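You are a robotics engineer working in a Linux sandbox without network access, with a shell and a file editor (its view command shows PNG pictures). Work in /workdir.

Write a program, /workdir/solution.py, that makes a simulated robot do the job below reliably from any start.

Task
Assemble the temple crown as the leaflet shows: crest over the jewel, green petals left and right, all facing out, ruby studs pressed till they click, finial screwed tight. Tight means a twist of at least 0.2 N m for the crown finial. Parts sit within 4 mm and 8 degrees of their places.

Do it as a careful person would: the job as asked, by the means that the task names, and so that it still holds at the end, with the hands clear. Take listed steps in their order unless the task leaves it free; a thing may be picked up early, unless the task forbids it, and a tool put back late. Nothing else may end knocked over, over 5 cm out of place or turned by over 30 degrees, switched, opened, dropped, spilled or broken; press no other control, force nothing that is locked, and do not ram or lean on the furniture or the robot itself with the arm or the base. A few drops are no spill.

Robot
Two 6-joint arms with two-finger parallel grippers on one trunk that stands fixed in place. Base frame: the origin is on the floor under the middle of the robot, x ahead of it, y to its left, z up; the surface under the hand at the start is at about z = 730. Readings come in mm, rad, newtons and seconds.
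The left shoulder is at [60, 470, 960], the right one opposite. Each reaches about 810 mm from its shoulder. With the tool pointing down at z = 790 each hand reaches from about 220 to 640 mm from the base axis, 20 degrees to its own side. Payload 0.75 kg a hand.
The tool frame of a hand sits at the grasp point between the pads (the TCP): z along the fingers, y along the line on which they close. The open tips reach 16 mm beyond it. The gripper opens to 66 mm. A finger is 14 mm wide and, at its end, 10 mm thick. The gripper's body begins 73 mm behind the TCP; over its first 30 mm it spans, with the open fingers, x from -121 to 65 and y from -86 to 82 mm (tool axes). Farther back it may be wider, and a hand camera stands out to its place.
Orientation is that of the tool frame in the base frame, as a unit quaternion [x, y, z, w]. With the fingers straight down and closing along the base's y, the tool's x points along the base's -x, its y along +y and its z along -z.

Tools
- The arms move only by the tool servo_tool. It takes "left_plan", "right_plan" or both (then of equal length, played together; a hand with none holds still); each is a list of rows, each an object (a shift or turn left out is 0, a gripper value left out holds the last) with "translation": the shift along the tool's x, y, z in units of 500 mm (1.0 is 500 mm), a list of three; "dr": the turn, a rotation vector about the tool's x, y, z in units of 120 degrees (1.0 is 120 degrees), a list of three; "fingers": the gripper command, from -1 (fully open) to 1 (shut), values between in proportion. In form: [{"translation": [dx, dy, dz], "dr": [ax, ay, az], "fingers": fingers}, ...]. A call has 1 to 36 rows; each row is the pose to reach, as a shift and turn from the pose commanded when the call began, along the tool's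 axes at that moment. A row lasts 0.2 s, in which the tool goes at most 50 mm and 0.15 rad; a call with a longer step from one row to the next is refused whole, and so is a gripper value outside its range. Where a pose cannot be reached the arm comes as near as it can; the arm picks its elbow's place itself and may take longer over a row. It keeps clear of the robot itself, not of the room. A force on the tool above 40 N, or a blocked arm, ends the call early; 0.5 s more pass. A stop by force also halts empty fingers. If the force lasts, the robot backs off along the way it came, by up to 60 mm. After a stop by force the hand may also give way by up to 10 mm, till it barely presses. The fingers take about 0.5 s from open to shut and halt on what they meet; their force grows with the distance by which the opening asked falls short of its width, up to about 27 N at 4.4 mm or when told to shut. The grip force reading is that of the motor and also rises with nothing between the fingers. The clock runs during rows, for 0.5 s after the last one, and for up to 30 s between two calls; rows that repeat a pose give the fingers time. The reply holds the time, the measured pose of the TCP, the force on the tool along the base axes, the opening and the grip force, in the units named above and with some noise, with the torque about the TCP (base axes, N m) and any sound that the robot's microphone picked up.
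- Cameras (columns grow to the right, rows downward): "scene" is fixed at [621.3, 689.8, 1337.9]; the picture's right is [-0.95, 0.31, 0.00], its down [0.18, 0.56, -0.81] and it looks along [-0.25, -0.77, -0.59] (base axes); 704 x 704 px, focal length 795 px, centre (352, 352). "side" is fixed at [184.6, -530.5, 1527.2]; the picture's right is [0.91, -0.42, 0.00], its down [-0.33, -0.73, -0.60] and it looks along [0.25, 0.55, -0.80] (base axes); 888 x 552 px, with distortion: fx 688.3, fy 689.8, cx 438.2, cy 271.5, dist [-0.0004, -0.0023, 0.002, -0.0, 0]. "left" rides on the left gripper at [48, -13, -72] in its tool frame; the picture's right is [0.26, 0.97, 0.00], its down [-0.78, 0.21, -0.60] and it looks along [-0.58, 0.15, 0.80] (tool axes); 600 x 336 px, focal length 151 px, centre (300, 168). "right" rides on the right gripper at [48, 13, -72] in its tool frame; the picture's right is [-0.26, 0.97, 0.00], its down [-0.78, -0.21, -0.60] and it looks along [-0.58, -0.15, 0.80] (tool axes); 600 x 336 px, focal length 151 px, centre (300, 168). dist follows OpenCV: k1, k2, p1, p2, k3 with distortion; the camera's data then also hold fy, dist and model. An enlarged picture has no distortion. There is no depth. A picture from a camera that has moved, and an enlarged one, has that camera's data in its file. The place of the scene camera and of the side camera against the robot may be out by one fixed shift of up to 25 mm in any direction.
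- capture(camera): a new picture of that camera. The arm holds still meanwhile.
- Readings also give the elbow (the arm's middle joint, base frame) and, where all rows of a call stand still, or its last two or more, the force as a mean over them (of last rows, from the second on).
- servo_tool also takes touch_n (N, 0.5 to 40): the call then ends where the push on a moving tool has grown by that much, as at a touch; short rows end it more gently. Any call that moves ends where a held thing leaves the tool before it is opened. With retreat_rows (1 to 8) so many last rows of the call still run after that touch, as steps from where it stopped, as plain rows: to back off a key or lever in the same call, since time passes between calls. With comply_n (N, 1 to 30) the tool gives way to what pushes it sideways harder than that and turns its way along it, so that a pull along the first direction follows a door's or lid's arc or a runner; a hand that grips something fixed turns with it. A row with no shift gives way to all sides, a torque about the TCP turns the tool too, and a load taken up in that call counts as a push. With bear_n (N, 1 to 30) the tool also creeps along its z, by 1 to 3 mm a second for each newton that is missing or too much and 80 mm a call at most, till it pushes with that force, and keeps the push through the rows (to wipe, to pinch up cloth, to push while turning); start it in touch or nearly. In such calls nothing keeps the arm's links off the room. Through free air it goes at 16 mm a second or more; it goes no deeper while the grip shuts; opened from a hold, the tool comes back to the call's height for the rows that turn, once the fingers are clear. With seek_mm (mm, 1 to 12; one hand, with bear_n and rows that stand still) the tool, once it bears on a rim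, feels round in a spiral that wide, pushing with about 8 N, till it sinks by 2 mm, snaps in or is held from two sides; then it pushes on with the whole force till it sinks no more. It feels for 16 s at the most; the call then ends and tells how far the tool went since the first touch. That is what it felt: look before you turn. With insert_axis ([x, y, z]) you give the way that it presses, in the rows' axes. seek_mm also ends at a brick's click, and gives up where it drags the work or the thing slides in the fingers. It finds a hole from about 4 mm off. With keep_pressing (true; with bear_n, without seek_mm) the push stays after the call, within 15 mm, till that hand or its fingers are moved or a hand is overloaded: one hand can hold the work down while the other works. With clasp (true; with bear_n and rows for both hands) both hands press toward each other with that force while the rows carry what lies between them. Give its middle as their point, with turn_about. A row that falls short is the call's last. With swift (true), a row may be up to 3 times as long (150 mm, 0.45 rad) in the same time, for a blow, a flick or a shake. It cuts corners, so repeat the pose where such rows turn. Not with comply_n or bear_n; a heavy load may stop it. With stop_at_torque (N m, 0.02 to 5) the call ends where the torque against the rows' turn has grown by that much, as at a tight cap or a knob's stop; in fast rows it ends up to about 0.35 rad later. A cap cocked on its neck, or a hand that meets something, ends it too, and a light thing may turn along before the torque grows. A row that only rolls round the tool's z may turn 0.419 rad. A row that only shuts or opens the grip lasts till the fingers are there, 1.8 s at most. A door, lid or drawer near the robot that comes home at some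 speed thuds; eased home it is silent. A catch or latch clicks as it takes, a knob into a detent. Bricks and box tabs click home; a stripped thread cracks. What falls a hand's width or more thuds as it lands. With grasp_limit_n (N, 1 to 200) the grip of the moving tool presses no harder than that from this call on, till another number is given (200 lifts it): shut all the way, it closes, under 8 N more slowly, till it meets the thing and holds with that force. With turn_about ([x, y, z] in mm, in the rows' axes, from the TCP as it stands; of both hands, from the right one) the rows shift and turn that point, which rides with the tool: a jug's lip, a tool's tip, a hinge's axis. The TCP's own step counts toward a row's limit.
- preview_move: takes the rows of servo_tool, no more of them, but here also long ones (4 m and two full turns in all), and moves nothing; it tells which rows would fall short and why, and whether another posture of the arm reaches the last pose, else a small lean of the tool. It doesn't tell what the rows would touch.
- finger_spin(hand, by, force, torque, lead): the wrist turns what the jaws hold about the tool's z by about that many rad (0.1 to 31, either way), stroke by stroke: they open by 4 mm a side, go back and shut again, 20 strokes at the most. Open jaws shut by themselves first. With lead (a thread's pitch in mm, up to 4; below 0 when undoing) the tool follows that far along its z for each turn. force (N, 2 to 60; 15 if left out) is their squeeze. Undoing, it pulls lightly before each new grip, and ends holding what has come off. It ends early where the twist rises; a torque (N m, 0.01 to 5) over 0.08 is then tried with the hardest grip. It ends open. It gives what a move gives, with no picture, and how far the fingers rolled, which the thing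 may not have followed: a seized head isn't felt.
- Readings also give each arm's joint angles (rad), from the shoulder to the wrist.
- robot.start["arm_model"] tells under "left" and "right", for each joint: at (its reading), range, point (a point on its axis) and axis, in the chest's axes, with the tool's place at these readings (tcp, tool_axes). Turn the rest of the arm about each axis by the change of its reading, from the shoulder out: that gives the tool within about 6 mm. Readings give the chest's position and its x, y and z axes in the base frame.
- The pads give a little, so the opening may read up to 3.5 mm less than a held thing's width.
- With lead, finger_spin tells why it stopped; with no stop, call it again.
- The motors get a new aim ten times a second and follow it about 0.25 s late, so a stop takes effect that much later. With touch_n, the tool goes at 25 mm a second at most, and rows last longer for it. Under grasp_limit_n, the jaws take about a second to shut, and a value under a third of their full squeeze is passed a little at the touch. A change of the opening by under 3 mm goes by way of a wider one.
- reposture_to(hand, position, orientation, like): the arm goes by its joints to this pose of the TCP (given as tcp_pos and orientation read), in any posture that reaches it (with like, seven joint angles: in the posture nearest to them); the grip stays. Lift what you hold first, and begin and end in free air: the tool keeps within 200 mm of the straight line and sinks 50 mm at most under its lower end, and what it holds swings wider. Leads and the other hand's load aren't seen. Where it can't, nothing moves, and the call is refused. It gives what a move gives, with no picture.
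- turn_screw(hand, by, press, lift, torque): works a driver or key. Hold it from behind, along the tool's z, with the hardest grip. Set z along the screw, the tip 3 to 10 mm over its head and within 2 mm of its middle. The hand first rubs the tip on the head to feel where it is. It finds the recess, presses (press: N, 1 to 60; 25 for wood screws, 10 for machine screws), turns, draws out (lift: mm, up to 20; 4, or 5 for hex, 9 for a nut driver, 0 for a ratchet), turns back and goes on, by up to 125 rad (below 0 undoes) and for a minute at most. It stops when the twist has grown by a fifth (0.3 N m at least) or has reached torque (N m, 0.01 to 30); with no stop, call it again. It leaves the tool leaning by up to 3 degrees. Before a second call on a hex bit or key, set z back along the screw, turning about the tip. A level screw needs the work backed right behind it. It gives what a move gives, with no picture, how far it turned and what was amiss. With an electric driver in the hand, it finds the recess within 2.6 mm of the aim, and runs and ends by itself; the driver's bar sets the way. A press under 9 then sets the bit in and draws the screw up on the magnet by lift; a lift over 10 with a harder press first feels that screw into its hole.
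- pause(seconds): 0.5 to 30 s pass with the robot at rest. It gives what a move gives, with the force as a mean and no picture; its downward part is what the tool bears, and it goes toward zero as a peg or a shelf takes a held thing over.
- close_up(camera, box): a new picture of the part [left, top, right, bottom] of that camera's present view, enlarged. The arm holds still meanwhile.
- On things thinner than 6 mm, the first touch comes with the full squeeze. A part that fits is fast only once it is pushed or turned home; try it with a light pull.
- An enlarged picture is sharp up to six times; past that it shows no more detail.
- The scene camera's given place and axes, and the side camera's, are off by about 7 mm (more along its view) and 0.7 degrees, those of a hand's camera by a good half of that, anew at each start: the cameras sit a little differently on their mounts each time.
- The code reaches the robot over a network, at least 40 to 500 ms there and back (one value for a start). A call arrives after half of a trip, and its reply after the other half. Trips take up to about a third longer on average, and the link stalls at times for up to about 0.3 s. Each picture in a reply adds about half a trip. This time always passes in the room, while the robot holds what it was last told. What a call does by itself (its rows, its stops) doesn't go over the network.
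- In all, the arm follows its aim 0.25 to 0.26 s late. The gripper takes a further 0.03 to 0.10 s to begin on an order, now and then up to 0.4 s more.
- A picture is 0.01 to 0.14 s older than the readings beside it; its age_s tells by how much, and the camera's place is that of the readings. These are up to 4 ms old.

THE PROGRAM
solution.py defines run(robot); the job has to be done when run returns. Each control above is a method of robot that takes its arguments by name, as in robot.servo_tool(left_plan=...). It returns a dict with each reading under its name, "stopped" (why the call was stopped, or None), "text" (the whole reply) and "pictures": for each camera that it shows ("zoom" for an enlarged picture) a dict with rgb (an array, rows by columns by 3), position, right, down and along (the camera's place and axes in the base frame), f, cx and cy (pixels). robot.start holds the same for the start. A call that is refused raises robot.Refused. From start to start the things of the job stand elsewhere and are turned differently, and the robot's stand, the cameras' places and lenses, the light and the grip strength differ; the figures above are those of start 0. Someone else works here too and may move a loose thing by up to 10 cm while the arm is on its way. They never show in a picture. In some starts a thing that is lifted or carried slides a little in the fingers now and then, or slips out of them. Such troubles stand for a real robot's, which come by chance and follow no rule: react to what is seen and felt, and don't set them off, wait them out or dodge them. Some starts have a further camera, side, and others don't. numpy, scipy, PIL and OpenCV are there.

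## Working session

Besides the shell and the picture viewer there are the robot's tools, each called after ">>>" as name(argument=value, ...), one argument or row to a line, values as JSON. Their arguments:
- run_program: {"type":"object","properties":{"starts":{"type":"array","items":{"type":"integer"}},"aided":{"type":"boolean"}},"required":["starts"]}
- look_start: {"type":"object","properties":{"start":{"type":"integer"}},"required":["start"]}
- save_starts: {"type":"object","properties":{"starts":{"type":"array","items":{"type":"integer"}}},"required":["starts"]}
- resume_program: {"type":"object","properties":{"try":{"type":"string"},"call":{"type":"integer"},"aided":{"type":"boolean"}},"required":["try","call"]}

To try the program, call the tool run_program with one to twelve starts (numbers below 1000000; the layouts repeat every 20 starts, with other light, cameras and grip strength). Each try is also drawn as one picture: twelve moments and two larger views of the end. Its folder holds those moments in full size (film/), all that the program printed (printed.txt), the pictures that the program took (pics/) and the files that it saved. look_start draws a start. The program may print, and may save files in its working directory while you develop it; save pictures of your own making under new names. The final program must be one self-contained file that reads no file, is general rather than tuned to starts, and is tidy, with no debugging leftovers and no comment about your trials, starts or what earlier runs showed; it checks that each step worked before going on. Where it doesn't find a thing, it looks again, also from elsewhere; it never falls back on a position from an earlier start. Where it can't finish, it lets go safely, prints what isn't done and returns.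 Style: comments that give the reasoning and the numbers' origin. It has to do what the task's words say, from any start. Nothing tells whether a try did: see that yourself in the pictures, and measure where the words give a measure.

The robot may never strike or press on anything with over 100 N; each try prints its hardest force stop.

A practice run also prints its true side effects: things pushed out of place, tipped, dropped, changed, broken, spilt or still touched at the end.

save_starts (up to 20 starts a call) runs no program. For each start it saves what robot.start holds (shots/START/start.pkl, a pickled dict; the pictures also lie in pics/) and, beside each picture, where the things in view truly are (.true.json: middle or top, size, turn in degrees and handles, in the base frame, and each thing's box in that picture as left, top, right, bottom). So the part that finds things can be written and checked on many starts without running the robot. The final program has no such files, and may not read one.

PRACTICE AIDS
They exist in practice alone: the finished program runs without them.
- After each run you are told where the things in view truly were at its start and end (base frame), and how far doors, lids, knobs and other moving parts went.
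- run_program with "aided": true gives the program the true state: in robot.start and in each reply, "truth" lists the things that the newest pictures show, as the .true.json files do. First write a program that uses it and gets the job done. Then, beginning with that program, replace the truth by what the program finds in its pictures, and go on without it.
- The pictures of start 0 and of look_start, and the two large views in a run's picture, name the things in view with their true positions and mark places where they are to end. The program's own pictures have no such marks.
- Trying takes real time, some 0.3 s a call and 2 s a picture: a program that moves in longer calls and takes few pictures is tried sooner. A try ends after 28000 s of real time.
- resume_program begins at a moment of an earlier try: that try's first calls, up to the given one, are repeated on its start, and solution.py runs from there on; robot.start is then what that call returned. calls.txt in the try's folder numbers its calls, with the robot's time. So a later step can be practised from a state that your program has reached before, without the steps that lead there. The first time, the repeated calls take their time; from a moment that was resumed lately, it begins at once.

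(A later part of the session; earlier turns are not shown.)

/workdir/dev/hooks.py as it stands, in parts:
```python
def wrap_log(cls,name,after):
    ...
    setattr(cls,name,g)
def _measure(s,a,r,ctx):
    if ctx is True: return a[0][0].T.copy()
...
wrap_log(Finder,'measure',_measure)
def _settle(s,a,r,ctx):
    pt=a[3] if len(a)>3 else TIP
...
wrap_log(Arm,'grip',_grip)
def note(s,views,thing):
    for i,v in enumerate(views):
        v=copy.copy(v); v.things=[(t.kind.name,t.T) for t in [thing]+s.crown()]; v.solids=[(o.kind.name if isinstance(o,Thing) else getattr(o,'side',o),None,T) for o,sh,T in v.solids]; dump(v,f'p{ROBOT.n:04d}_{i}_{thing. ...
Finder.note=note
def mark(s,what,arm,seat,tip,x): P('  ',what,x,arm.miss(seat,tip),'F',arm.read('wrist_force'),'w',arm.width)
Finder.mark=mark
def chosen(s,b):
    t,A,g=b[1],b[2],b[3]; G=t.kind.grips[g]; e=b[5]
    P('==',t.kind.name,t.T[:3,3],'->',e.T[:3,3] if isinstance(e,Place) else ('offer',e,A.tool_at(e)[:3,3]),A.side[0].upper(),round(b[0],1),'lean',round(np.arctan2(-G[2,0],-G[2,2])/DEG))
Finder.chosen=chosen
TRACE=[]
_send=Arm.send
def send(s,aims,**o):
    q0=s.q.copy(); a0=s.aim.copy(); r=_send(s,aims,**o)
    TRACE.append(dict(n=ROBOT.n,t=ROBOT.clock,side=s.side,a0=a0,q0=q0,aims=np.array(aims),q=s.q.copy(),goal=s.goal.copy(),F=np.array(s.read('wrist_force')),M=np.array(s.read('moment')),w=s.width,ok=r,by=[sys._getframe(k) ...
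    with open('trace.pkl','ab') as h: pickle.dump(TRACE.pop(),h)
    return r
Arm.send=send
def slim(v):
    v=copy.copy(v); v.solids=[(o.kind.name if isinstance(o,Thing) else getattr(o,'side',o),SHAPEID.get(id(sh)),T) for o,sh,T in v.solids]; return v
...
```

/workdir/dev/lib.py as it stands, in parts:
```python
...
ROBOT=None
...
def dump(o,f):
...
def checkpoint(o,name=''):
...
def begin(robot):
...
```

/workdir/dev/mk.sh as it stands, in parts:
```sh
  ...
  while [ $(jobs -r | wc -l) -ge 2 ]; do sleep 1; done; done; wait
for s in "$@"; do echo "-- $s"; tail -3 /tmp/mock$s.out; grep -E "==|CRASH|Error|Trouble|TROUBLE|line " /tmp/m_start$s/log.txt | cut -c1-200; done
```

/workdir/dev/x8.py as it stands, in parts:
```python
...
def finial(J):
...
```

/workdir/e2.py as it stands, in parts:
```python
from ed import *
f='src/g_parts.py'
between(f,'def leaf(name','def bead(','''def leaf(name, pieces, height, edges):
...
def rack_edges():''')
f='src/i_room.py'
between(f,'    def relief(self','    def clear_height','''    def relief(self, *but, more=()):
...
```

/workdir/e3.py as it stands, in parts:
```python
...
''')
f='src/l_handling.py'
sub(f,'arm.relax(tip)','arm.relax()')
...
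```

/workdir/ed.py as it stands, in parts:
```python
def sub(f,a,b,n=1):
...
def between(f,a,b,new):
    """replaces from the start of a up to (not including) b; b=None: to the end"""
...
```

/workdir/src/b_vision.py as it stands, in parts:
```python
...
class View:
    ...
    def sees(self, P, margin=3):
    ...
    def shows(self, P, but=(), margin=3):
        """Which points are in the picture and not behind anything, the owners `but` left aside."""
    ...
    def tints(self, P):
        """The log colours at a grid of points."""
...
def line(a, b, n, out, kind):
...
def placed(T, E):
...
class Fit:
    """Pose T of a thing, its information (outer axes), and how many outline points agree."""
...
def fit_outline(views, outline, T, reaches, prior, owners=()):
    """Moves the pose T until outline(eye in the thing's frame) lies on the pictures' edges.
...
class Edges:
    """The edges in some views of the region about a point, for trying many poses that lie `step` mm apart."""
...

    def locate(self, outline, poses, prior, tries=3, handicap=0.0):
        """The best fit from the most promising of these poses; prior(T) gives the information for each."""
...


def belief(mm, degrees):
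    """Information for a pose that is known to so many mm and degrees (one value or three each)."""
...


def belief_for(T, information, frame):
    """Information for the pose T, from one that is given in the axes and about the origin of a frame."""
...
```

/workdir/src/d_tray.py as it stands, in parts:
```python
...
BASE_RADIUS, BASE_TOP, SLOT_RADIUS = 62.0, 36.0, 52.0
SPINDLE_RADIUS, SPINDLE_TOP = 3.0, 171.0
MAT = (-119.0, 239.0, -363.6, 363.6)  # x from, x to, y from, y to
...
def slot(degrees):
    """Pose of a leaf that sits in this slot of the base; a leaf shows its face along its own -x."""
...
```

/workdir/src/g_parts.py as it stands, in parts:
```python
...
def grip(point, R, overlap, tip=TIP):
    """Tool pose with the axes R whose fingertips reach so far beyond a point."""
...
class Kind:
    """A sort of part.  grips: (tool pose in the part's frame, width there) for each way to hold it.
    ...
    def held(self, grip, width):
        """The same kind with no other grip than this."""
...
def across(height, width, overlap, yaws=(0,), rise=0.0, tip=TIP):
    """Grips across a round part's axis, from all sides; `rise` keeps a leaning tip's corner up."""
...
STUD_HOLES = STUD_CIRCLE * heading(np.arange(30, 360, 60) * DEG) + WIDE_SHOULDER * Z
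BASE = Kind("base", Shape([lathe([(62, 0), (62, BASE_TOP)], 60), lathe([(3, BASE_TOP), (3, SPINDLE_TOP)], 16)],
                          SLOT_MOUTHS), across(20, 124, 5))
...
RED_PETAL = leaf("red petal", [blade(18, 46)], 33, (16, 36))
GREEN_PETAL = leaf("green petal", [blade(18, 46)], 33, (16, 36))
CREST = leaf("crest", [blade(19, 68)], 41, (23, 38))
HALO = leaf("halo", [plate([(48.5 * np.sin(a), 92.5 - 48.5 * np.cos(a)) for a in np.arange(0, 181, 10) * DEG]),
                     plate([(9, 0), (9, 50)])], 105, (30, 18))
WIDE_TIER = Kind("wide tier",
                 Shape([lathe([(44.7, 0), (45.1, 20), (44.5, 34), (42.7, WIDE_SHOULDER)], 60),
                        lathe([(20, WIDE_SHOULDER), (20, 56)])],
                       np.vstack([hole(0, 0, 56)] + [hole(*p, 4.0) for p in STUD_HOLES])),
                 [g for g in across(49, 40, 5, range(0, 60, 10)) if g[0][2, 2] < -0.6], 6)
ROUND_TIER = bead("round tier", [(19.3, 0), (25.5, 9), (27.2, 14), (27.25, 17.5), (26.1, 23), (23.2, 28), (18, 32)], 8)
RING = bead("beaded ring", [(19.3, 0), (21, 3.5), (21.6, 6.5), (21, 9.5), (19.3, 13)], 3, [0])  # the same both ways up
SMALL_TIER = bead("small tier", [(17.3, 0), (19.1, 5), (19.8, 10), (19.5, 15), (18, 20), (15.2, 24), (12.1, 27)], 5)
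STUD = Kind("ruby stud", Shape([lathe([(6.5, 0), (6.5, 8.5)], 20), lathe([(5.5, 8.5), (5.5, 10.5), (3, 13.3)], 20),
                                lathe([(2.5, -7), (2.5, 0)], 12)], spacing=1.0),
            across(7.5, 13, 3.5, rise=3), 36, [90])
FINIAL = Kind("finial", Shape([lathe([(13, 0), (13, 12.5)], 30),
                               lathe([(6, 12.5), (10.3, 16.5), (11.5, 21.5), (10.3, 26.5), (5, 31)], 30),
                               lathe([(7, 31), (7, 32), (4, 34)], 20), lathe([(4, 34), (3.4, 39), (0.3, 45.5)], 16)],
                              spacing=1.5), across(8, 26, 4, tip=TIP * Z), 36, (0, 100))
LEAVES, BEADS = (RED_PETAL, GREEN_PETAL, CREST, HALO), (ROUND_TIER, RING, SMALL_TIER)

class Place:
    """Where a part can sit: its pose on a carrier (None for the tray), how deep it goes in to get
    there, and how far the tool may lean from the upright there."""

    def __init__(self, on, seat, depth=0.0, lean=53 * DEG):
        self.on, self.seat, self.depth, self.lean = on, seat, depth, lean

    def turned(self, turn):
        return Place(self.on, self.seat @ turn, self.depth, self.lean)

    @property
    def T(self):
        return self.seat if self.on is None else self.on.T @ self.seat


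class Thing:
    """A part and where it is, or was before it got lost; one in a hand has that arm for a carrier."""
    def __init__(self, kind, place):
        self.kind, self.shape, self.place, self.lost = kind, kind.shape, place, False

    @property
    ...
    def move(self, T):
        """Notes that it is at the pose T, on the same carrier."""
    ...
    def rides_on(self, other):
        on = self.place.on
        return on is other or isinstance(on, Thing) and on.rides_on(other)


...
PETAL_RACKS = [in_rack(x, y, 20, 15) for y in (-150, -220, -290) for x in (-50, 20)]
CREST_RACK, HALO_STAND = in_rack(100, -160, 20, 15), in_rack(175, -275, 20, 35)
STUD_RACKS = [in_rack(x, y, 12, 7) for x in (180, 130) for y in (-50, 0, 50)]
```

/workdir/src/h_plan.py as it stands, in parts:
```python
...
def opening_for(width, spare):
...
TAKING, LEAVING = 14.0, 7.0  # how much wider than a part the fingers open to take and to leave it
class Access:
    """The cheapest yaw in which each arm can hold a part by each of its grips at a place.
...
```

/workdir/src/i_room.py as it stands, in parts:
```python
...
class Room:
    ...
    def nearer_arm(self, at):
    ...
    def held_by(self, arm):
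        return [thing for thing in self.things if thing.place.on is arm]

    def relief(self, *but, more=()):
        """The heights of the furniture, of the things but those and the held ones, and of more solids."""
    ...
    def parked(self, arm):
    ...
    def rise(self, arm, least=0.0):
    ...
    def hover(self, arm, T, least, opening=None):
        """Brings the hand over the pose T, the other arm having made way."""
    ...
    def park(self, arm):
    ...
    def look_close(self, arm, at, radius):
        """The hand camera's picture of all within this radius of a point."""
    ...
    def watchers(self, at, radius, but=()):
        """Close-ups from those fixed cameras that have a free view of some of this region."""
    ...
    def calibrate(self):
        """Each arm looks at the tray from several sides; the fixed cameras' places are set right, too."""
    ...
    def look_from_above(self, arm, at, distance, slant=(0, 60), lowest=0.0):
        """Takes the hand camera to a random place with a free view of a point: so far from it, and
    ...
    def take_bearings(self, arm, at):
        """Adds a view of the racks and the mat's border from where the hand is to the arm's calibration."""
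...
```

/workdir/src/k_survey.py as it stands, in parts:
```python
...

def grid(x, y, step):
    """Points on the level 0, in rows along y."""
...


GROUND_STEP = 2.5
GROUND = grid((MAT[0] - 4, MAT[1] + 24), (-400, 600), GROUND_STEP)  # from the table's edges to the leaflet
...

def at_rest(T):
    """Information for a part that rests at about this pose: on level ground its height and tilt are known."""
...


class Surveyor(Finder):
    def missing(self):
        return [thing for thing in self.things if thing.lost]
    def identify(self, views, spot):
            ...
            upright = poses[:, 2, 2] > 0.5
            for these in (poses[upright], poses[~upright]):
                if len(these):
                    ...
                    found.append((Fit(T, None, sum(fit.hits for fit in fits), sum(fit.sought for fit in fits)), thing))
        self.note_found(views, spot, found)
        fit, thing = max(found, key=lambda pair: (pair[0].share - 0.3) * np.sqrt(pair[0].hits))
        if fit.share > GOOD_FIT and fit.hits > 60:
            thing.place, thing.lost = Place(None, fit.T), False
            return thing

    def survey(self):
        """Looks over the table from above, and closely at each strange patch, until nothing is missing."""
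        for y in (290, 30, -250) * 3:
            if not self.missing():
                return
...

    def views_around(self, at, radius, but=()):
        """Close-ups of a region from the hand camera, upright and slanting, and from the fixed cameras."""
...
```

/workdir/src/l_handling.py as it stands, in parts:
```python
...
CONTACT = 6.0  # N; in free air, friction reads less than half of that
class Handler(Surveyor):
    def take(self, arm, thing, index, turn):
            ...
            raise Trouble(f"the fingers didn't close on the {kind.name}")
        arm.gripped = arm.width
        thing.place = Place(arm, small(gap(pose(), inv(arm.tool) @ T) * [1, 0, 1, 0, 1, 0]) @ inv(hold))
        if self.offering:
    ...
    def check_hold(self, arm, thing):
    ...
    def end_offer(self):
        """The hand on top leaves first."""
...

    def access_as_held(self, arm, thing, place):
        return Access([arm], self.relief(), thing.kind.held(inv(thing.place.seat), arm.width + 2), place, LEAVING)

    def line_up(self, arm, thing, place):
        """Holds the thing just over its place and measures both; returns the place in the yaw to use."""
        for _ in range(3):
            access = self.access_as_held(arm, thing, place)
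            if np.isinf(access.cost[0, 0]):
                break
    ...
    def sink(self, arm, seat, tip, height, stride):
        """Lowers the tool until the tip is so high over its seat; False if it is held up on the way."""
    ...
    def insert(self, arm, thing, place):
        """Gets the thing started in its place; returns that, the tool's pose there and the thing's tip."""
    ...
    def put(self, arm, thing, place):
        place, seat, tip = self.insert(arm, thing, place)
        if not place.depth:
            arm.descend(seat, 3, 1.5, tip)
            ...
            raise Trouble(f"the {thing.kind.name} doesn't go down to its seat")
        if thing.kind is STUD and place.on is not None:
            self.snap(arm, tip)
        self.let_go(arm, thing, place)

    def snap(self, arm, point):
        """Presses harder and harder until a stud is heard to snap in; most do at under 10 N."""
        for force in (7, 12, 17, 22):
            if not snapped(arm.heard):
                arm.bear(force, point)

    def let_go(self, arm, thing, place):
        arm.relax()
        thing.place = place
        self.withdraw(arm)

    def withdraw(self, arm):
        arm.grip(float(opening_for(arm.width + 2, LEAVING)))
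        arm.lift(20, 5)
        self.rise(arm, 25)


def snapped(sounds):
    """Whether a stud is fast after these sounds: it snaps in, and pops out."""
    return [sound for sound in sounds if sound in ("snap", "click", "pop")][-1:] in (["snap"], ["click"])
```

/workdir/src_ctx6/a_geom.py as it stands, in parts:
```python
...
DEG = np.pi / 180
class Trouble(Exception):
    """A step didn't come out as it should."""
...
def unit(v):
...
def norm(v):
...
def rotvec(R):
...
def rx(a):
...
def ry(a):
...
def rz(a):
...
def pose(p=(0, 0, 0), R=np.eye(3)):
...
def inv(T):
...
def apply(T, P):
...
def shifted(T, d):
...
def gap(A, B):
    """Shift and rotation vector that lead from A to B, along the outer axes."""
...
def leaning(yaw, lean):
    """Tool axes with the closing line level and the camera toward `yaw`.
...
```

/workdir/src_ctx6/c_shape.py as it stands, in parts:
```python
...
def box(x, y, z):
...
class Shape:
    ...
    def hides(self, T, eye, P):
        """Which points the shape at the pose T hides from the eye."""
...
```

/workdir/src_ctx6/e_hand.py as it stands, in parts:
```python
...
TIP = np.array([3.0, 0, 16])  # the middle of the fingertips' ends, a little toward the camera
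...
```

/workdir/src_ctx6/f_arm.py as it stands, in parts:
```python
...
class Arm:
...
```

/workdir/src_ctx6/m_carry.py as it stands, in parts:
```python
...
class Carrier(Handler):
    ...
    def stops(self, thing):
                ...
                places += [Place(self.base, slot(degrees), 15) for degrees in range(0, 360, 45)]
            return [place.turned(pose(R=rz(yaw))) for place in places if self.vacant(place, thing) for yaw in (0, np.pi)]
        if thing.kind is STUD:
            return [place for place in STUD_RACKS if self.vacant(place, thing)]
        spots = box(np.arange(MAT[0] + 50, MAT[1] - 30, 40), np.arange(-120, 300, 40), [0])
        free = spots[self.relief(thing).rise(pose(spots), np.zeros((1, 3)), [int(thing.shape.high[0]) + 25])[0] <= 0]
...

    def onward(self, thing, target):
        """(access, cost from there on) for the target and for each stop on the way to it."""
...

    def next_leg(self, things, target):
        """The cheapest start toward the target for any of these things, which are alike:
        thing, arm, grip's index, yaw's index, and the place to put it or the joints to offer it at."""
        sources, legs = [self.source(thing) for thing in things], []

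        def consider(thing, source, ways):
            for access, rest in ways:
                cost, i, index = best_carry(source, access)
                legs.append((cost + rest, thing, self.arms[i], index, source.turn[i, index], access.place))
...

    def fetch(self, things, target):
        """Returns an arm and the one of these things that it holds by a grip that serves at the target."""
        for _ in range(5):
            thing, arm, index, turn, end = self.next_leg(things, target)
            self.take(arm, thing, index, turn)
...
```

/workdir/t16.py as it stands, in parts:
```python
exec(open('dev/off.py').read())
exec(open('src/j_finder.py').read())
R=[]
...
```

```bash
cd /workdir; python3 - <<'E'
from ed import *
# --- vision: verdict by single views
between('src/b_vision.py','    def locate(self','def belief(','''    def locate(self, outline, poses, prior, tries=2, handicap=0.0):
        """The best fit from the most promising of these poses; prior(T) gives the information for each."""
        scores, fits = self.scores(outline, poses) - handicap, []
        for _ in range(tries):
            T = poses[scores.argmax()]
            fit = fit_outline(self.views, outline, T, (10, 7, 5, 3, 2), prior(T), self.owners)
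            fits.append(verdict(self.views, outline, fit.T, self.owners))
            scores[np.linalg.norm(gap(T, poses) * [1, 1, 1, 20, 20, 20], axis=1) < 1.5 * self.step] = -np.inf
        return max(fits, key=lambda fit: fit.hits / (fit.sought + 20))


def verdict(views, outline, T, owners=()):
    """How well the views bear out the pose T.  The cameras disagree by a mm or two, which is several
    pixels, so each view may shift the outline that far."""
    fits = [fit_outline([view], outline, T, (9, 5, 3, 2), belief(1.5, 1), owners) for view in views]
    return Fit(T, None, sum(fit.hits for fit in fits), sum(fit.sought for fit in fits))


''')
between('src/k_survey.py','            for these in (poses[upright]','        self.note_found','''            found += [(edges.locate(thing.shape.outline, these, at_rest), thing)
                      for these in (poses[upright], poses[~upright]) if len(these)]
''')
sub('src/k_survey.py','''            thing.place, thing.lost = Place(None, fit.T), False
''','''            thing.place, thing.lost = Place(None, fit.T), False
            if thing.kind in FACES:  # a leaf's outline is the same on both sides; the plain one is its back
                front = thing.place.turned(HALF_TURN) if fit.T[2, 0] > 0 else thing.place
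                thing.place = front if paint(thing.kind, front.T, views) else front.turned(HALF_TURN)
''')
sub('src/k_survey.py','''class Surveyor(Finder):
''','''def paint(kind, T, views):
    """The colour of the face of a part at the pose T: "red", "green", or None if it is plain or out of sight."""
    P = apply(T, FACES[kind])
    for view in views:
        if unit(view.eye - P[0]) @ T[:3, 0] < -0.3 and view.sees(P).all():
            # The log of red over green is 0 to 0.5 on silver and gold, over 1 on red and under -0.7 on green.
            red = np.median(view.tints(P[None])[0, :, 0])
            if not -0.5 < red < 0.8:
                return "red" if red > 0 else "green"


class Surveyor(Finder):
    def take_stock(self):
        """Notes what stands in the racks, tells the petals apart, and finds which way each face looks."""
        leaves = [Thing(RED_PETAL, place) for place in PETAL_RACKS] + [Thing(CREST, CREST_RACK)]
        self.things += leaves + [Thing(HALO, HALO_STAND)] + [Thing(STUD, place) for place in STUD_RACKS]
        unread = leaves + [self.base]
        for _ in range(25):
            at = unread[0].middle * [1, 1, 0] + 35 * Z
            arm = self.nearer_arm(at)
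            self.look_from_above(arm, at, 250, (35, 65))
            view = self.look_close(arm, at, 110)
            for thing in list(unread):
                for turn in pose(R=rz(np.arange(0, 360, 45 if thing is self.base else 180) * DEG)):
                    shown = view.shows(apply(thing.T @ turn, FACES[thing.kind]), [thing]).all()
                    colour = shown and paint(thing.kind, thing.T @ turn, [view])
                    if colour and thing in unread:
                        unread.remove(thing)
                        thing.place = thing.place.turned(turn)
                        if thing.kind is RED_PETAL and colour == "green":
                            thing.kind = GREEN_PETAL
            if not unread:
                self.things += [Thing(kind, None) for kind in (WIDE_TIER,) + BEADS + (FINIAL,)]
                return
        raise Trouble(f"the face of the {unread[0].kind.name} isn't to be seen")

''')
between('src/k_survey.py','        for y in (290, 30','            if not self.missing():','''        for thing in self.missing():
            self.look_again(thing)
        for y in (290, 30, -250) * 4:
''')
sub('src/k_survey.py','''    def views_around(''','''    def look_again(self, thing):
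        """Looks from other sides for a thing that wasn't seen in its rack or on the crown."""
        if thing is self.base:
            poses = shifted(thing.T, grid((-112, 113), (-112, 113), 4.0).reshape(-1, 3))[:, None] @ turns_within(40, 4)
            views = self.views_around(thing.T[:3, 3] + 40 * Z, 190, self.crown())
            fit = self.seek(self.crown(), views, poses.reshape(-1, 4, 4), 4.0, lambda T: ON_THE_MAT)
            if fit.share < GOOD_FIT:
                raise Trouble("the base is nowhere to be seen")
            thing.move(fit.T)
            thing.lost = False
        elif thing.place is not None and thing.place.depth:
            views = self.views_around(thing.middle, thing.shape.radius + 35, [thing])
            thing.lost = not self.is_there(thing, views)

    def inspect(self, arm, thing):
        """Checks that a thing which was just put down is in its place."""
        views = [self.look_close(arm, thing.middle, thing.shape.radius + 35)]
        if not self.is_there(thing, views + self.watchers(thing.middle, thing.shape.radius + 35, [thing])):
            self.look_again(thing)
        if thing.lost:
            raise Trouble(f"the {thing.kind.name} hasn't stayed in its place")

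    def views_around(''')
# --- parts
sub('src/g_parts.py','''

class Place:''','''# Points on what is red or green on a face: the petals' enamel, and the jewels of crest and base.
ENAMEL = np.array([[-2, -10, 16], [-2, 10, 16], [-2, 0, 31], [-2, -5, 7], [-2, 5, 7]], float)
FACES = {RED_PETAL: ENAMEL, GREEN_PETAL: ENAMEL, CREST: box([-3.5], (-1.5, 0, 1.5), (24.5, 27.5)),
         BASE: box([-65], (-2, 0, 2), (16, 20))}
HALF_TURN = pose(R=rz(np.pi))


class Place:''')
sub('src/g_parts.py','''        self.on, self.seat, self.depth, self.lean = on, seat, depth, lean

    def turned(self, turn):
        return Place(self.on, self.seat @ turn, self.depth, self.lean)
''','''        self.on, self.seat, self.depth, self.lean = on, seat, depth, lean
        self.origin = self  # stays with the copies that differ only in yaw, or by a measurement

    def turned(self, turn):
        other = copy.copy(self)
        other.seat = self.seat @ turn
        return other
''')
sub('src/g_parts.py','''        self.kind, self.shape, self.place, self.lost = kind, kind.shape, place, False
''','''        self.kind, self.shape, self.place, self.lost = kind, kind.shape, place, place is None
        self.hold = None  # the grip by which it was taken last
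''')
sub('src/g_parts.py','''        on = self.place.on
''','''        on = self.place and self.place.on
''')
sub('src/i_room.py','if thing.place.on is arm]','if not thing.lost and thing.place.on is arm]')
sub('src/m_carry.py','for place in places if self.vacant(place, thing) for yaw in (0, np.pi)]','for place in places if self.vacant(place, thing) for yaw in (0, np.pi)]')
E
cat > src/j_finder.py <<'E'
# ---------------------------------------------------------------------------------------------
# Measuring things whose places are roughly known
# ---------------------------------------------------------------------------------------------

# Of an outline in the right place 0.7 to 0.95 lies on edges, and of one in a wrong place under 0.45.
GOOD_FIT, SOME_FIT = 0.6, 0.48
# The fingers centre and square what they hold; it can slide, and swing about their closing line.
IN_HAND = belief([2, 0.6, 2], [1.5, 4, 1.5])
ON_THE_MAT = belief([3, 3, 0.1], [0.05, 0.05, 3])
ON_THE_SPINDLE = belief([0.6, 0.6, 0.2], [0.1, 0.1, 4])


def grid(x, y, step):
    """Points on the level 0, in rows along y."""
    return np.stack(np.meshgrid(np.arange(*x, step), np.arange(*y, step), [0.0], indexing="ij"), -1)[:, :, 0]


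def turns_within(degrees, step):
    return pose(R=rz(np.arange(-degrees, degrees + 0.1, step) * DEG))


def around(T, mm, degrees, step):
    """Poses on a level with T, shifted and turned about the upright by up to so much."""
    turns = pose(T[:3, 3]) @ turns_within(degrees, step) @ pose(R=T[:3, :3])
    return shifted(turns, grid((-mm, mm + 0.1), (-mm, mm + 0.1), step).reshape(-1, 1, 3)).reshape(-1, 4, 4)


def at_rest(T):
    """Information for a part that rests at about this pose: on level ground its height and tilt are known."""
    level = abs(T[2, 2]) > np.cos(2 * DEG)
    return belief([4, 4, 0.3], [0.3, 0.3, 8]) if level else belief([4, 4, 2], 6)


def joint_outline(things):
    """The outline of things that move as one, in the frame of the first."""
    seats = [inv(things[0].T) @ thing.T for thing in things]
    known = {}

    def outline(eye):
        key = (eye / (0.03 * norm(eye))).round().tobytes()  # it hardly changes within two degrees
        if key not in known:
            parts = []
            for thing, seat in zip(things, seats):
                E = placed(seat, thing.shape.outline(apply(inv(seat), eye)))
                for other, other_seat in zip(things, seats):
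                    if other is not thing:
                        E = E[~other.shape.hides(other_seat, eye, E[:, :3])]
                parts.append(E)
            known[key] = np.vstack(parts)
        return known[key]

    return outline


class Finder(Room):
    def with_riders(self, carrier):
        return [carrier] + [thing for thing in self.things if not thing.lost and thing.rides_on(carrier)]

    def crown(self):
        return self.with_riders(self.base)

    def seek(self, things, views, poses, step, prior, tries=2):
        """The best of these poses for things that move as one; of two that look alike, the nearer."""
        way = np.linalg.norm(gap(things[0].T, poses) * [1, 1, 1, 20, 20, 20], axis=1)
        edges = Edges(views, things[0].middle, step, things)
        return edges.locate(joint_outline(things), poses, prior, tries, 0.03 * way / max(way.max(), 1))

    def measure_crown(self, views):
        """Follows the base, which slides on the mat, and the wide tier, which turns on the spindle."""
        fit = self.seek(self.crown(), views, around(self.base.T, 10, 10, 2.0), 2.0, lambda T: ON_THE_MAT, 1)
        if fit.sought < 60:
            return
        if fit.share < SOME_FIT:
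            self.base.lost = True
            raise Trouble("the base isn't where it was")
        self.base.move(fit.T)
        for tier in [thing for thing in self.crown() if thing.kind is WIDE_TIER]:
            fit = self.seek(self.with_riders(tier), views, around(tier.T, 0, 28, 2.0), 1.2, lambda T: ON_THE_SPINDLE, 1)
            if fit.sought > 60 and fit.share > SOME_FIT:
                tier.move(fit.T)

    def measure_in_hand(self, arm, thing, views):
        """Finds how the thing sits in the fingers, also after it has swung or slid in them."""
        pads = arm.tool @ pose(TIP - 4 * Z)
        slips = pose(box(range(-10, 11, 2), [0], range(-6, 15, 2))[:, None], ry(np.arange(-48, 49, 4) * DEG))
        poses = pads @ slips.reshape(-1, 4, 4) @ inv(pads) @ thing.T
        fit = self.seek([thing], views, poses, 2.0, lambda T: belief_for(T, IN_HAND, pads), 3)
        if fit.sought > 20 and fit.share > SOME_FIT:
            thing.move(fit.T)

    def is_there(self, thing, views):
        """Whether the views show the thing in its place."""
        if thing.rides_on(self.base):
            self.measure_crown(views)
        fit = verdict(views, thing.shape.outline, thing.T, [thing])
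        self.noted_verdict(thing, fit, views)
        return fit.sought > 20 and fit.share > SOME_FIT

    def confirm(self, arm, thing):
        """Looks whether the thing is there, before taking it.  One that is plugged in is where its place
        is, so only the others are measured: a leaf that shows its edge gives a worse pose than its rack."""
        view = self.look_close(arm, thing.middle, 1.5 * thing.shape.radius + (40 if thing.rides_on(self.base) else 15))
        self.note([view], thing)
        if thing.rides_on(self.base):
            self.measure_crown([view])
        if thing.place.depth:
            fit = verdict([view], thing.shape.outline, thing.T, [thing])
        elif isinstance(thing.place.on, Arm):
            poses = np.vstack([around(shifted(thing.T, z * Z), 6, 0, 2.0) for z in range(-10, 5, 2)])
            fit = self.seek([thing], [view], poses, 2.0, lambda T: belief(3, 4))
        else:
            poses = around(thing.T, 10, 0 if len(thing.kind.turns) == 36 and abs(thing.T[2, 2]) > 0.5 else 10, 2.0)
            fit = self.seek([thing], [view], poses, 2.0, lambda T: belief([3, 3, 0.5], [1, 1, 3]))
        self.noted_verdict(thing, fit, [])
        if fit.sought < 20:  # the fingers hide it; they will tell
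            return
        if fit.share < SOME_FIT:
            thing.lost = not isinstance(thing.place.on, Arm)
            raise Trouble(f"the {thing.kind.name} isn't where it should be")
        if not thing.place.depth:
            thing.move(fit.T)
E
python3 - <<'E'
from ed import *
between('src/k_survey.py','def grid(','GROUND_STEP = 2.5','')
between('src/k_survey.py','def at_rest(','def paint(','')
sub('src/k_survey.py','''            poses = shifted(thing.T, grid((-112, 113), (-112, 113), 4.0).reshape(-1, 3))[:, None] @ turns_within(40, 4)
''','')
sub('src/k_survey.py','poses.reshape(-1, 4, 4), 4.0','around(thing.T, 112, 20, 4.0), 4.0')
between('src/j_finder.py','def turns_within','def around','')
sub('src/j_finder.py','pose(T[:3, 3]) @ turns_within(degrees, step) @ pose(R=T[:3, :3])','pose(T[:3, 3], rz(np.arange(-degrees, degrees + 0.1, step) * DEG) @ T[:3, :3])')
# handling
sub('src/l_handling.py','''        arm.gripped = arm.width
''','''        arm.gripped, thing.hold = arm.width, hold
''')
between('src/l_handling.py','    def access_as_held','    def line_up','''    def access_as_held(self, arm, thing, place):
        """The planned grip stands for the real one while they differ by no more than a measurement errs."""
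        real = inv(thing.place.seat)
        change = gap(thing.hold, real)
        hold = thing.hold if norm(change[:3]) < 4 and norm(change[3:]) < 7 * DEG else real
        return Access([arm], self.relief(), thing.kind.held(hold, arm.width + 2), place, LEAVING)

''')
between('src/l_handling.py','        if thing.kind is STUD and place.on is not None:','    def let_go','''        if thing.kind is STUD and place.on is not None:
            self.snap(arm, thing, tip)
        self.let_go(arm, thing, place)

    def snap(self, arm, stud, point):
        """Presses harder and harder until a stud is heard to snap in; most do at under 10 N."""
        for force in (7, 12, 17, 22):
            if not snapped(arm.heard):
                arm.bear(force, point)

    def press_home(self, stud):
        """Presses a stud that stands in its hole down with the shut fingertips; True if it snaps in."""
        pusher = Kind("fingertips", STUD.shape, across(STUD.shape.high[2], 0.0, 0), 36)
        access = Access(self.arms, self.relief(stud), pusher, stud.place, 0)
        i, index = np.unravel_index(access.cost.argmin(), access.cost.shape)
        if np.isinf(access.cost[i, index]):
            return False
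        arm, hold = self.arms[i], pusher.turns[access.turn[i, index]] @ pusher.grips[index]
        self.hover(arm, stud.T @ hold, 45, 20)
        self.take_bearings(arm, stud.middle)
        self.confirm(arm, stud)
        arm.grip(0)
        arm.descend(stud.T @ hold, 7, 0.8)
        arm.heard.clear()
        self.sink(arm, stud.T @ hold, TIP, -3, 2.5)
        self.snap(arm, stud, TIP)
        arm.relax()
        arm.lift(20, 5)
        self.rise(arm, 25)
        return snapped(arm.heard)

''')
sub('src/l_handling.py','def snap(self, arm, stud, point)','def snap(self, arm, point)')
sub('src/l_handling.py','self.snap(arm, thing, tip)','self.snap(arm, tip)')
sub('src/l_handling.py','self.snap(arm, stud, TIP)','self.snap(arm, TIP)')
sub('src/l_handling.py','''        place, seat, tip = self.insert(arm, thing, place)
''','''        arm.heard.clear()
        place, seat, tip = self.insert(arm, thing, place)
''')
# carry
between('src/m_carry.py','        spots = box(np.arange(MAT[0] + 50','    def onward','''        return [Place(None, pose(spot)) for spot in self.free_spots(thing)]

    def free_spots(self, thing):
        """Spots on the mat with room for the thing and the fingers, nearest to the crown first."""
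        spots = box(np.arange(MAT[0] + 50, MAT[1] - 30, 40), np.arange(-120, 300, 40), [0])
        room = int(thing.shape.radius) + 20
        free = spots[self.relief(thing).rise(pose(spots), np.zeros((1, 3)), [room])[0] <= 0]
        return sorted(free, key=lambda spot: norm(spot - self.base.T[:3, 3]))[:10]

    def set_down(self, arm, thing):
        """Frees the hand: at a stop if its grip serves at one, else onto the mat just as the thing is held."""
        R = thing.T[:3, :3]
        level = [Place(None, pose(spot - (thing.shape.points @ R[2]).min() * Z, rz(yaw * DEG) @ R), lean=np.pi / 2)
                 for spot in self.free_spots(thing) for yaw in range(0, 360, 60)]
        for places in (self.stops(thing), level):
            costs = [self.access_as_held(arm, thing, place).cost[0, 0] + self.rng.uniform(0, 2) for place in places]
            if np.isfinite(costs).any():
                self.put(arm, thing, places[np.argmin(costs)])
                thing.lost = places is level  # it may topple
                return
        raise Trouble(f"there is no place to put the {thing.kind.name} down")

''')
sub('src/m_carry.py','''    def next_leg(self, things, target):''','''    def next_leg(self, things, target, whim):''')
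sub('src/m_carry.py','''        thing, arm, grip's index, yaw's index, and the place to put it or the joints to offer it at."""
        sources, legs = [self.source(thing) for thing in things], []
''','''        thing, arm, grip's index, yaw's index, and the place to put it or the joints to offer it at.
        whim: how much chance adds to the costs, so that what has failed is tried in another way."""
        sources, legs = [self.source(thing) for thing in things], []
        for source in sources:
            source.cost += self.rng.uniform(0, whim, source.cost.shape)
''')
sub('src/m_carry.py','def fetch(self, things, target):','def fetch(self, things, target, whim):')
sub('src/m_carry.py','self.next_leg(things, target)','self.next_leg(things, target, whim)')
E
cat > src/n_screw.py <<'E'
# ---------------------------------------------------------------------------------------------
# The finial.  Only the last joint turns it: then the rest of the arm stands still, and the base,
# which slides at 3 N, isn't dragged about.
# ---------------------------------------------------------------------------------------------

FINIAL_SEAT, THREAD_START, PITCH = 164.0, 6.3, 1.0  # over the mat, over the seat, and mm a turn
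STROKE = 2.5  # the joint goes this far to either side (rad)
# Twists as read, in N m.  The joint's friction and the running thread read 0.1 together; the
# last one leaves the 0.2 that is asked for with as much again to spare.
SEATED, TIGHT = 0.2, 0.5
GRIP_FOR_TURNING = FINIAL.grips[np.argmin(FINIAL.grips[:, 2, 2])]


def twist(arm):
    return arm.read("moment")[2]


class Screwer(Carrier):
    def start_thread(self, arm, finial, place):
        """Sets the finial on the spindle's end; returns its place and the point of the tool that bears on it."""
        for _ in range(4):
            turned_place = self.line_up(arm, finial, place)
            seat, tip = turned_place.T @ inv(finial.place.seat), finial.place.seat[:3, 3]
            arm.descend(seat, THREAD_START + 2.5, 0.6, tip)
            self.sink(arm, seat, tip, THREAD_START - 1.5, 2.5)
            arm.bear(3, tip)
            # On the spindle's rim it stands only 2 mm higher, which the readings can't tell; but it stands aside.
            views = [self.look_close(arm, finial.middle, 50)] + self.watchers(finial.middle - 20 * Z, 70, [finial])
            self.measure_crown(views)
            self.measure_in_hand(arm, finial, views)
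            self.mark("thread", arm, place.T @ inv(finial.place.seat), finial.place.seat[:3, 3], 0)
            if norm((finial.T - place.T)[:2, 3]) < 1.8:
                return turned_place, tip
            arm.relax()
            arm.lift(12, 5)
            self.rise(arm)
        raise Trouble("the finial doesn't go onto the spindle")

    def tighten(self, arm, tip):
        """Turns on in small steps, and presses so that the base grips the mat; True once the twist is there."""
        for force in (12, 18, 24):
            arm.bear(force, tip)
            for _ in range(8):
                arm.roll(arm.goal[5] + 0.012)  # the joint gives 0.12 N m for that
                self.mark_twist("tighten", arm, tip)
                if twist(arm) > TIGHT:
                    return True
            if twist(arm) < SEATED:
                break
        arm.bear(3, tip)
        return False

    def stroke(self, arm, tip):
        """Turns the finial to the end of the joint's stroke; True if it has become tight on the way."""
        for _ in range(12):
            if arm.goal[5] > STROKE - 0.01:
                break
            running = arm.roll(min(arm.goal[5] + 0.85, STROKE), stop_at_torque=0.1)
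            self.mark_twist("roll", arm, tip)
            if (not running or twist(arm) > SEATED) and self.tighten(arm, tip):
                return True
        return False

    def measure_height(self, arm, finial, place):
        """Finds how far over its seat the finial stands on the spindle, with the fingers open."""
        at = finial.middle
        views = [self.look_close(arm, at - 15 * Z, 65)] + self.watchers(at - 40 * Z, 90, [finial])
        self.note(views, finial)
        self.measure_crown(views)
        poses = shifted(place.T, np.outer(np.arange(-1, 9.0), Z))
        fit = self.seek([finial], views, poses, 1.0, lambda T: belief([0.5, 0.5, 2], 0.5))
        self.noted_verdict(finial, fit, [])
        if fit.sought > 20 and fit.share < SOME_FIT:
            finial.lost = True
            raise Trouble("the finial has come off the spindle")
        finial.move(fit.T)
        return finial.T[2, 3] - FINIAL_SEAT

    def screw_on(self, arm, finial, place):
        place, tip = self.start_thread(arm, finial, place)
        arm.roll(-STROKE)  # so that the thread has caught by most of a turn before the fingers first open
        for _ in range(int(THREAD_START / PITCH * np.pi / STROKE) + 5):
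            tight = self.stroke(arm, tip)
            arm.roll(arm.q[5])
            arm.relax()
            if finial.place.on is arm:
                finial.place = place.turned(pose(THREAD_START * Z))
            arm.grip(float(opening_for(FINIAL.widths[0], 10)))
            if not tight:
                arm.roll(-STROKE)
            height = self.measure_height(arm, finial, place)
            self.mark_twist(f"height {height:.1f}", arm, tip)
            if tight:
                break
            upright = leaning(np.arctan2(arm.tool[1, 0], arm.tool[0, 0]), 0)
            tip = inv(GRIP_FOR_TURNING)[:3, 3]
            arm.descend(pose(finial.T[:3, 3] - upright @ tip, upright), 0, 0.6, tip)
            arm.grip(0)
            arm.bear(2, tip)
        arm.lift(20, 5)
        self.rise(arm, 25)
        if not tight or height > 2.5:
            raise Trouble("the finial doesn't come tight on its seat")
E
cat > src/o_job.py <<'E'
# ---------------------------------------------------------------------------------------------
# The job
# ---------------------------------------------------------------------------------------------

ATTEMPTS = 6


class Job(Screwer):
    def __init__(self, robot):
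        super().__init__(robot)
        self.mounted = {}  # the thing in each of the leaflet's places

    def leaflet(self):
        """The leaflet's steps in their order, as (kind, place); the jewel is under the slot at 180 degrees."""
        def in_slots(kind, *angles):
            return [(kind, Place(self.base, slot(degrees), 15)) for degrees in angles]

        def on_spindle(kind, height, **more):
            return [(kind, Place(self.base, pose(height * Z), SPINDLE_TOP - height, **more))]

        wide = next(thing for thing in self.things if thing.kind is WIDE_TIER)
        return (in_slots(CREST, 180) + in_slots(RED_PETAL, 45, 135, 315, 225) + in_slots(GREEN_PETAL, 90, 270)
                + on_spindle(WIDE_TIER, BASE_TOP) + [(STUD, Place(wide, pose(hole), 7)) for hole in STUD_HOLES]
                + on_spindle(ROUND_TIER, 92) + on_spindle(RING, 124) + on_spindle(SMALL_TIER, 137)
                + on_spindle(FINIAL, FINIAL_SEAT, lean=3 * DEG) + in_slots(HALO, 0))

    def free_hands(self):
        """Takes the hands up from wherever a step broke off, and puts down what they hold."""
        for arm in sorted(self.arms, key=lambda arm: arm is self.offering):
            if not self.parked(arm):
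                if arm.push > CONTACT:
                    arm.relax()
                self.rise(arm)
        self.end_offer()
        for arm in self.arms:
            for thing in self.held_by(arm):
                self.check_hold(arm, thing)
                self.set_down(arm, thing)

    def try_to_mount(self, kind, place, whim):
        spare = [thing for thing in self.things if thing.kind is kind and thing not in self.mounted.values()]
        thing = next((thing for thing in spare if thing.place.origin is place), None)
        fast = False
        if thing is None:
            arm, thing = self.fetch(spare, place, whim)
            if kind is FINIAL:
                self.screw_on(arm, thing, place)
            else:
                self.put(arm, thing, place)
            fast = snapped(arm.heard)
            self.inspect(arm, thing)
        elif kind is FINIAL:
            raise Trouble("the finial is on the spindle, but not tight")
        if kind is STUD and not fast and not self.press_home(thing):
            raise Trouble("the ruby stud doesn't click")
        self.mounted[place] = thing

    def mount(self, kind, place):
        for attempt in range(ATTEMPTS):
            try:
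                if attempt:
                    self.free_hands()
                self.survey()
                return self.try_to_mount(kind, place, 3.0 * attempt)
            except Trouble as trouble:
                print(f"Trouble with the {kind.name}: {trouble}.")
        raise Trouble(f"the {kind.name} isn't on after {ATTEMPTS} attempts")

    def check_crown(self):
        """Looks the whole crown over; what isn't in its place any more no longer counts as mounted."""
        views = self.views_around(self.base.T[:3, 3] + 90 * Z, 125, self.crown())
        self.measure_crown(views)
        for place, thing in list(self.mounted.items()):
            fit = verdict(views, thing.shape.outline, thing.T, [thing])
            self.noted_verdict(thing, fit, [])
            if fit.sought > 40 and fit.share < SOME_FIT:
                self.look_again(thing)
            if thing.lost:
                del self.mounted[place]

    def assemble(self):
        self.calibrate()
        self.take_stock()
        self.steps = self.leaflet()
        for _ in range(2):
            for kind, place in self.steps:
                if place not in self.mounted:
                    self.mount(kind, place)
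                    self.step_done(kind)
            self.check_crown()
            if len(self.mounted) == len(self.steps):
                return
        raise Trouble("a part has come out of its place again")

    def leave(self):
        """Lets go of everything and takes the hands away."""
        for action in (self.free_hands, self.free_hands, lambda: [self.park(arm) for arm in self.arms]):
            try:
                action()
            except Trouble as trouble:
                print(f"Trouble in leaving: {trouble}.")


def run(robot):
    job = None
    try:
        job = Job(robot)
        job.assemble()
        print("The crown is assembled.")
    except (Trouble, robot.Refused) as trouble:
        undone = [kind.name for kind, place in job.steps if place not in job.mounted] if job and job.steps else ["all"]
        print(f"Not finished: {trouble}.  Still to be put on: {', '.join(undone)}.")
    if job:
        job.leave()
E
python3 - <<'E'
from ed import *
sub('src/o_job.py',"        self.mounted = {}  # the thing in each of the leaflet's places","        self.steps = []\n        self.mounted = {}  # the thing in each of the leaflet's places")
between('dev/hooks.py','def _measure','def _settle','''def _seek(s,a,r,ctx):
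    if ctx is True: return a[0][0].T.copy()
    g=gap(ctx,r.T); P('  fit',a[0][0].kind.name,len(a[1]),'v',r.hits,round(r.share,2),g[:3],g[3:]/DEG)
wrap_log(Finder,'seek',_seek)
''')
between('dev/hooks.py','def note(s','def mark(','''def note(s,views,thing):
    dump(([slim(v) for v in views],[(t.kind.name,t.T) for t in [thing]+s.crown()]),f'p{ROBOT.n:04d}_{thing.kind.name.replace(" ","")}.pkl')
Finder.note=note
def noted_verdict(s,t,f,views):
    P('  verdict',t.kind.name,f.hits,round(f.share,2))
    if views: s.note(views,t)
Finder.noted_verdict=noted_verdict
def mark_twist(s,w,A,tip): P('  ',w,'q6 %.3f'%A.q[5],'tip',apply(A.tool,tip)-s.base.T[:3,3]-164*Z,'w',A.width,'F',A.read('wrist_force'),'M',A.read('moment'))
Finder.mark_twist=mark_twist
def step_done(s,kind):
    t=list(s.mounted.values())[-1]; o=getattr(s,'o',None)
    tr=[(x['centre'],x['yaw'],x['tilt']) for x in ROBOT.last.get('truth',[]) if kind.name in x['name'] and norm(x['centre']-o-t.middle)<20] if o is not None else ''
    P('DONE',kind.name,'truth',tr,'model',t.middle+(0 if o is None else o),'base',s.base.T[:2,3],round(rotvec(s.base.T[:3,:3])[2]/DEG,1),'cpu',round(time.process_time())); checkpoint(s)
Finder.step_done=step_done
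_print=print
def print(*a,**k):
    if 'file' not in k: P('PRINT',*a)
    _print(*a,**k)
''')
E
cat > dev/full.py <<'E'
_run=run; _init=Job.__init__
def init(s,robot):
    _init(s,robot); tr={t['name']:t for t in robot.start.get('truth',[])}
    if 'gold crest' in tr: s.o=np.array(tr['gold crest']['centre'])-[100,-160,46]
Job.__init__=init
@guarded
def run(robot): _run(begin(robot))
E
cat > dev/patch.py <<'E'
_cal=Room.calibrate
def cal(s):
    try: _cal(s)
    except Trouble as e: print('trouble',e)
Room.calibrate=cal
Arm.learn=lambda *a: None
Finder.note=lambda *a: None
_m=Finder.seek
def meas(s,things,*a,**k):
    f=_m(s,things,*a,**k); f.T=things[0].T; f.share=0.9; return f
Finder.seek=meas
_v=verdict
def verdict(*a,**k):
    f=_v(*a,**k); f.share=0.9; f.sought=100; return f
_g=Arm.grip
def grp(s,o,**k):
    r=_g(s,o,**k)
    if o==0: s.reply[s.side+'_gripper_width']=ROBOT._r.held[s.side]=ROBOT._r.r[s.side+'_gripper_width']=sys._getframe(1).f_locals.get('width',3)
    return r
Arm.grip=grp
_paint=paint
def paint(kind,T,views):
    _paint(kind,T,views)
    if T[0,0]>0.9: return 'green' if norm(T[:2,3]-[-50,-220])<1 or norm(T[:2,3]-[20,-290])<1 else 'red'
def survey(s):
    tr={t['name']:t for t in ROBOT.start['truth']}
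    for t in s.missing():
        x=tr.get(t.kind.name)
        if x is None: t.place=Place(None,pose([200,150,0]))
        else:
            R=rz((x['yaw']+30)*DEG)@rx(np.pi*(x['tilt']>150)); t.place=Place(None,pose(np.array(x['centre'])-s.o-R@t.shape.middle,R))
        t.lost=False
Surveyor.survey=survey
Arm.push=property(lambda s: 7.0 if 'put' in [sys._getframe(1).f_code.co_name] else 0.0)
_tw=[0]
def twist(arm): _tw[0]+=1; return 0.6*(_tw[0]>20)
_sn=[0]
def snapped(x): _sn[0]+=1; return _sn[0]>5
E
./build.sh dev/lib.py dev/hooks.py dev/full.py; sed -i 's/grep -E "==|CRASH/grep -E "PRINT|CRASH/' dev/mk.sh; timeout 570 dev/mk.sh 1 8
```

```text
-- 1
Trouble with the finial: the finial is on the spindle, but not tight.
Trouble with the finial: the finial is on the spindle, but not tight.
Not finished: the finial isn't on after 6 attempts.  Still to be put on: finial, halo.
[37 62] PRINT trouble the left hand's camera doesn't make out the tray
[821 859] PRINT Trouble with the finial: the finial doesn't go onto the spindle.
[923 935] PRINT Trouble with the finial: the finial doesn't go onto the spindle.
[1054 1094] PRINT Trouble with the finial: the finial doesn't come tight on its seat.
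[1054 1094] PRINT Trouble with the finial: the finial is on the spindle, but not tight.
[1054 1094] PRINT Trouble with the finial: the finial is on the spindle, but not tight.
[1054 1094] PRINT Trouble with the finial: the finial is on the spindle, but not tight.
[1054 1094] PRINT Not finished: the finial isn't on after 6 attempts.  Still to be put on: finial, halo.
-- 8
Trouble with the finial: no hand can get the finial to its place.
Trouble with the finial: no hand can get the finial to its place.
Not finished: the finial isn't on after 6 attempts.  Still to be put on: finial, halo.
[39 59] PRINT trouble the left hand's camera doesn't make out the tray
[665 755] PRINT Trouble with the finial: no hand can get the finial to its place.
[665 755] PRINT Trouble with the finial: no hand can get the finial to its place.
[665 755] PRINT Trouble with the finial: no hand can get the finial to its place.
[665 755] PRINT Trouble with the finial: no hand can get the finial to its place.
[665 755] PRINT Trouble with the finial: no hand can get the finial to its place.
[665 755] PRINT Trouble with the finial: no hand can get the finial to its place.
[665 755] PRINT Not finished: the finial isn't on after 6 attempts.  Still to be put on: finial, halo.
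```

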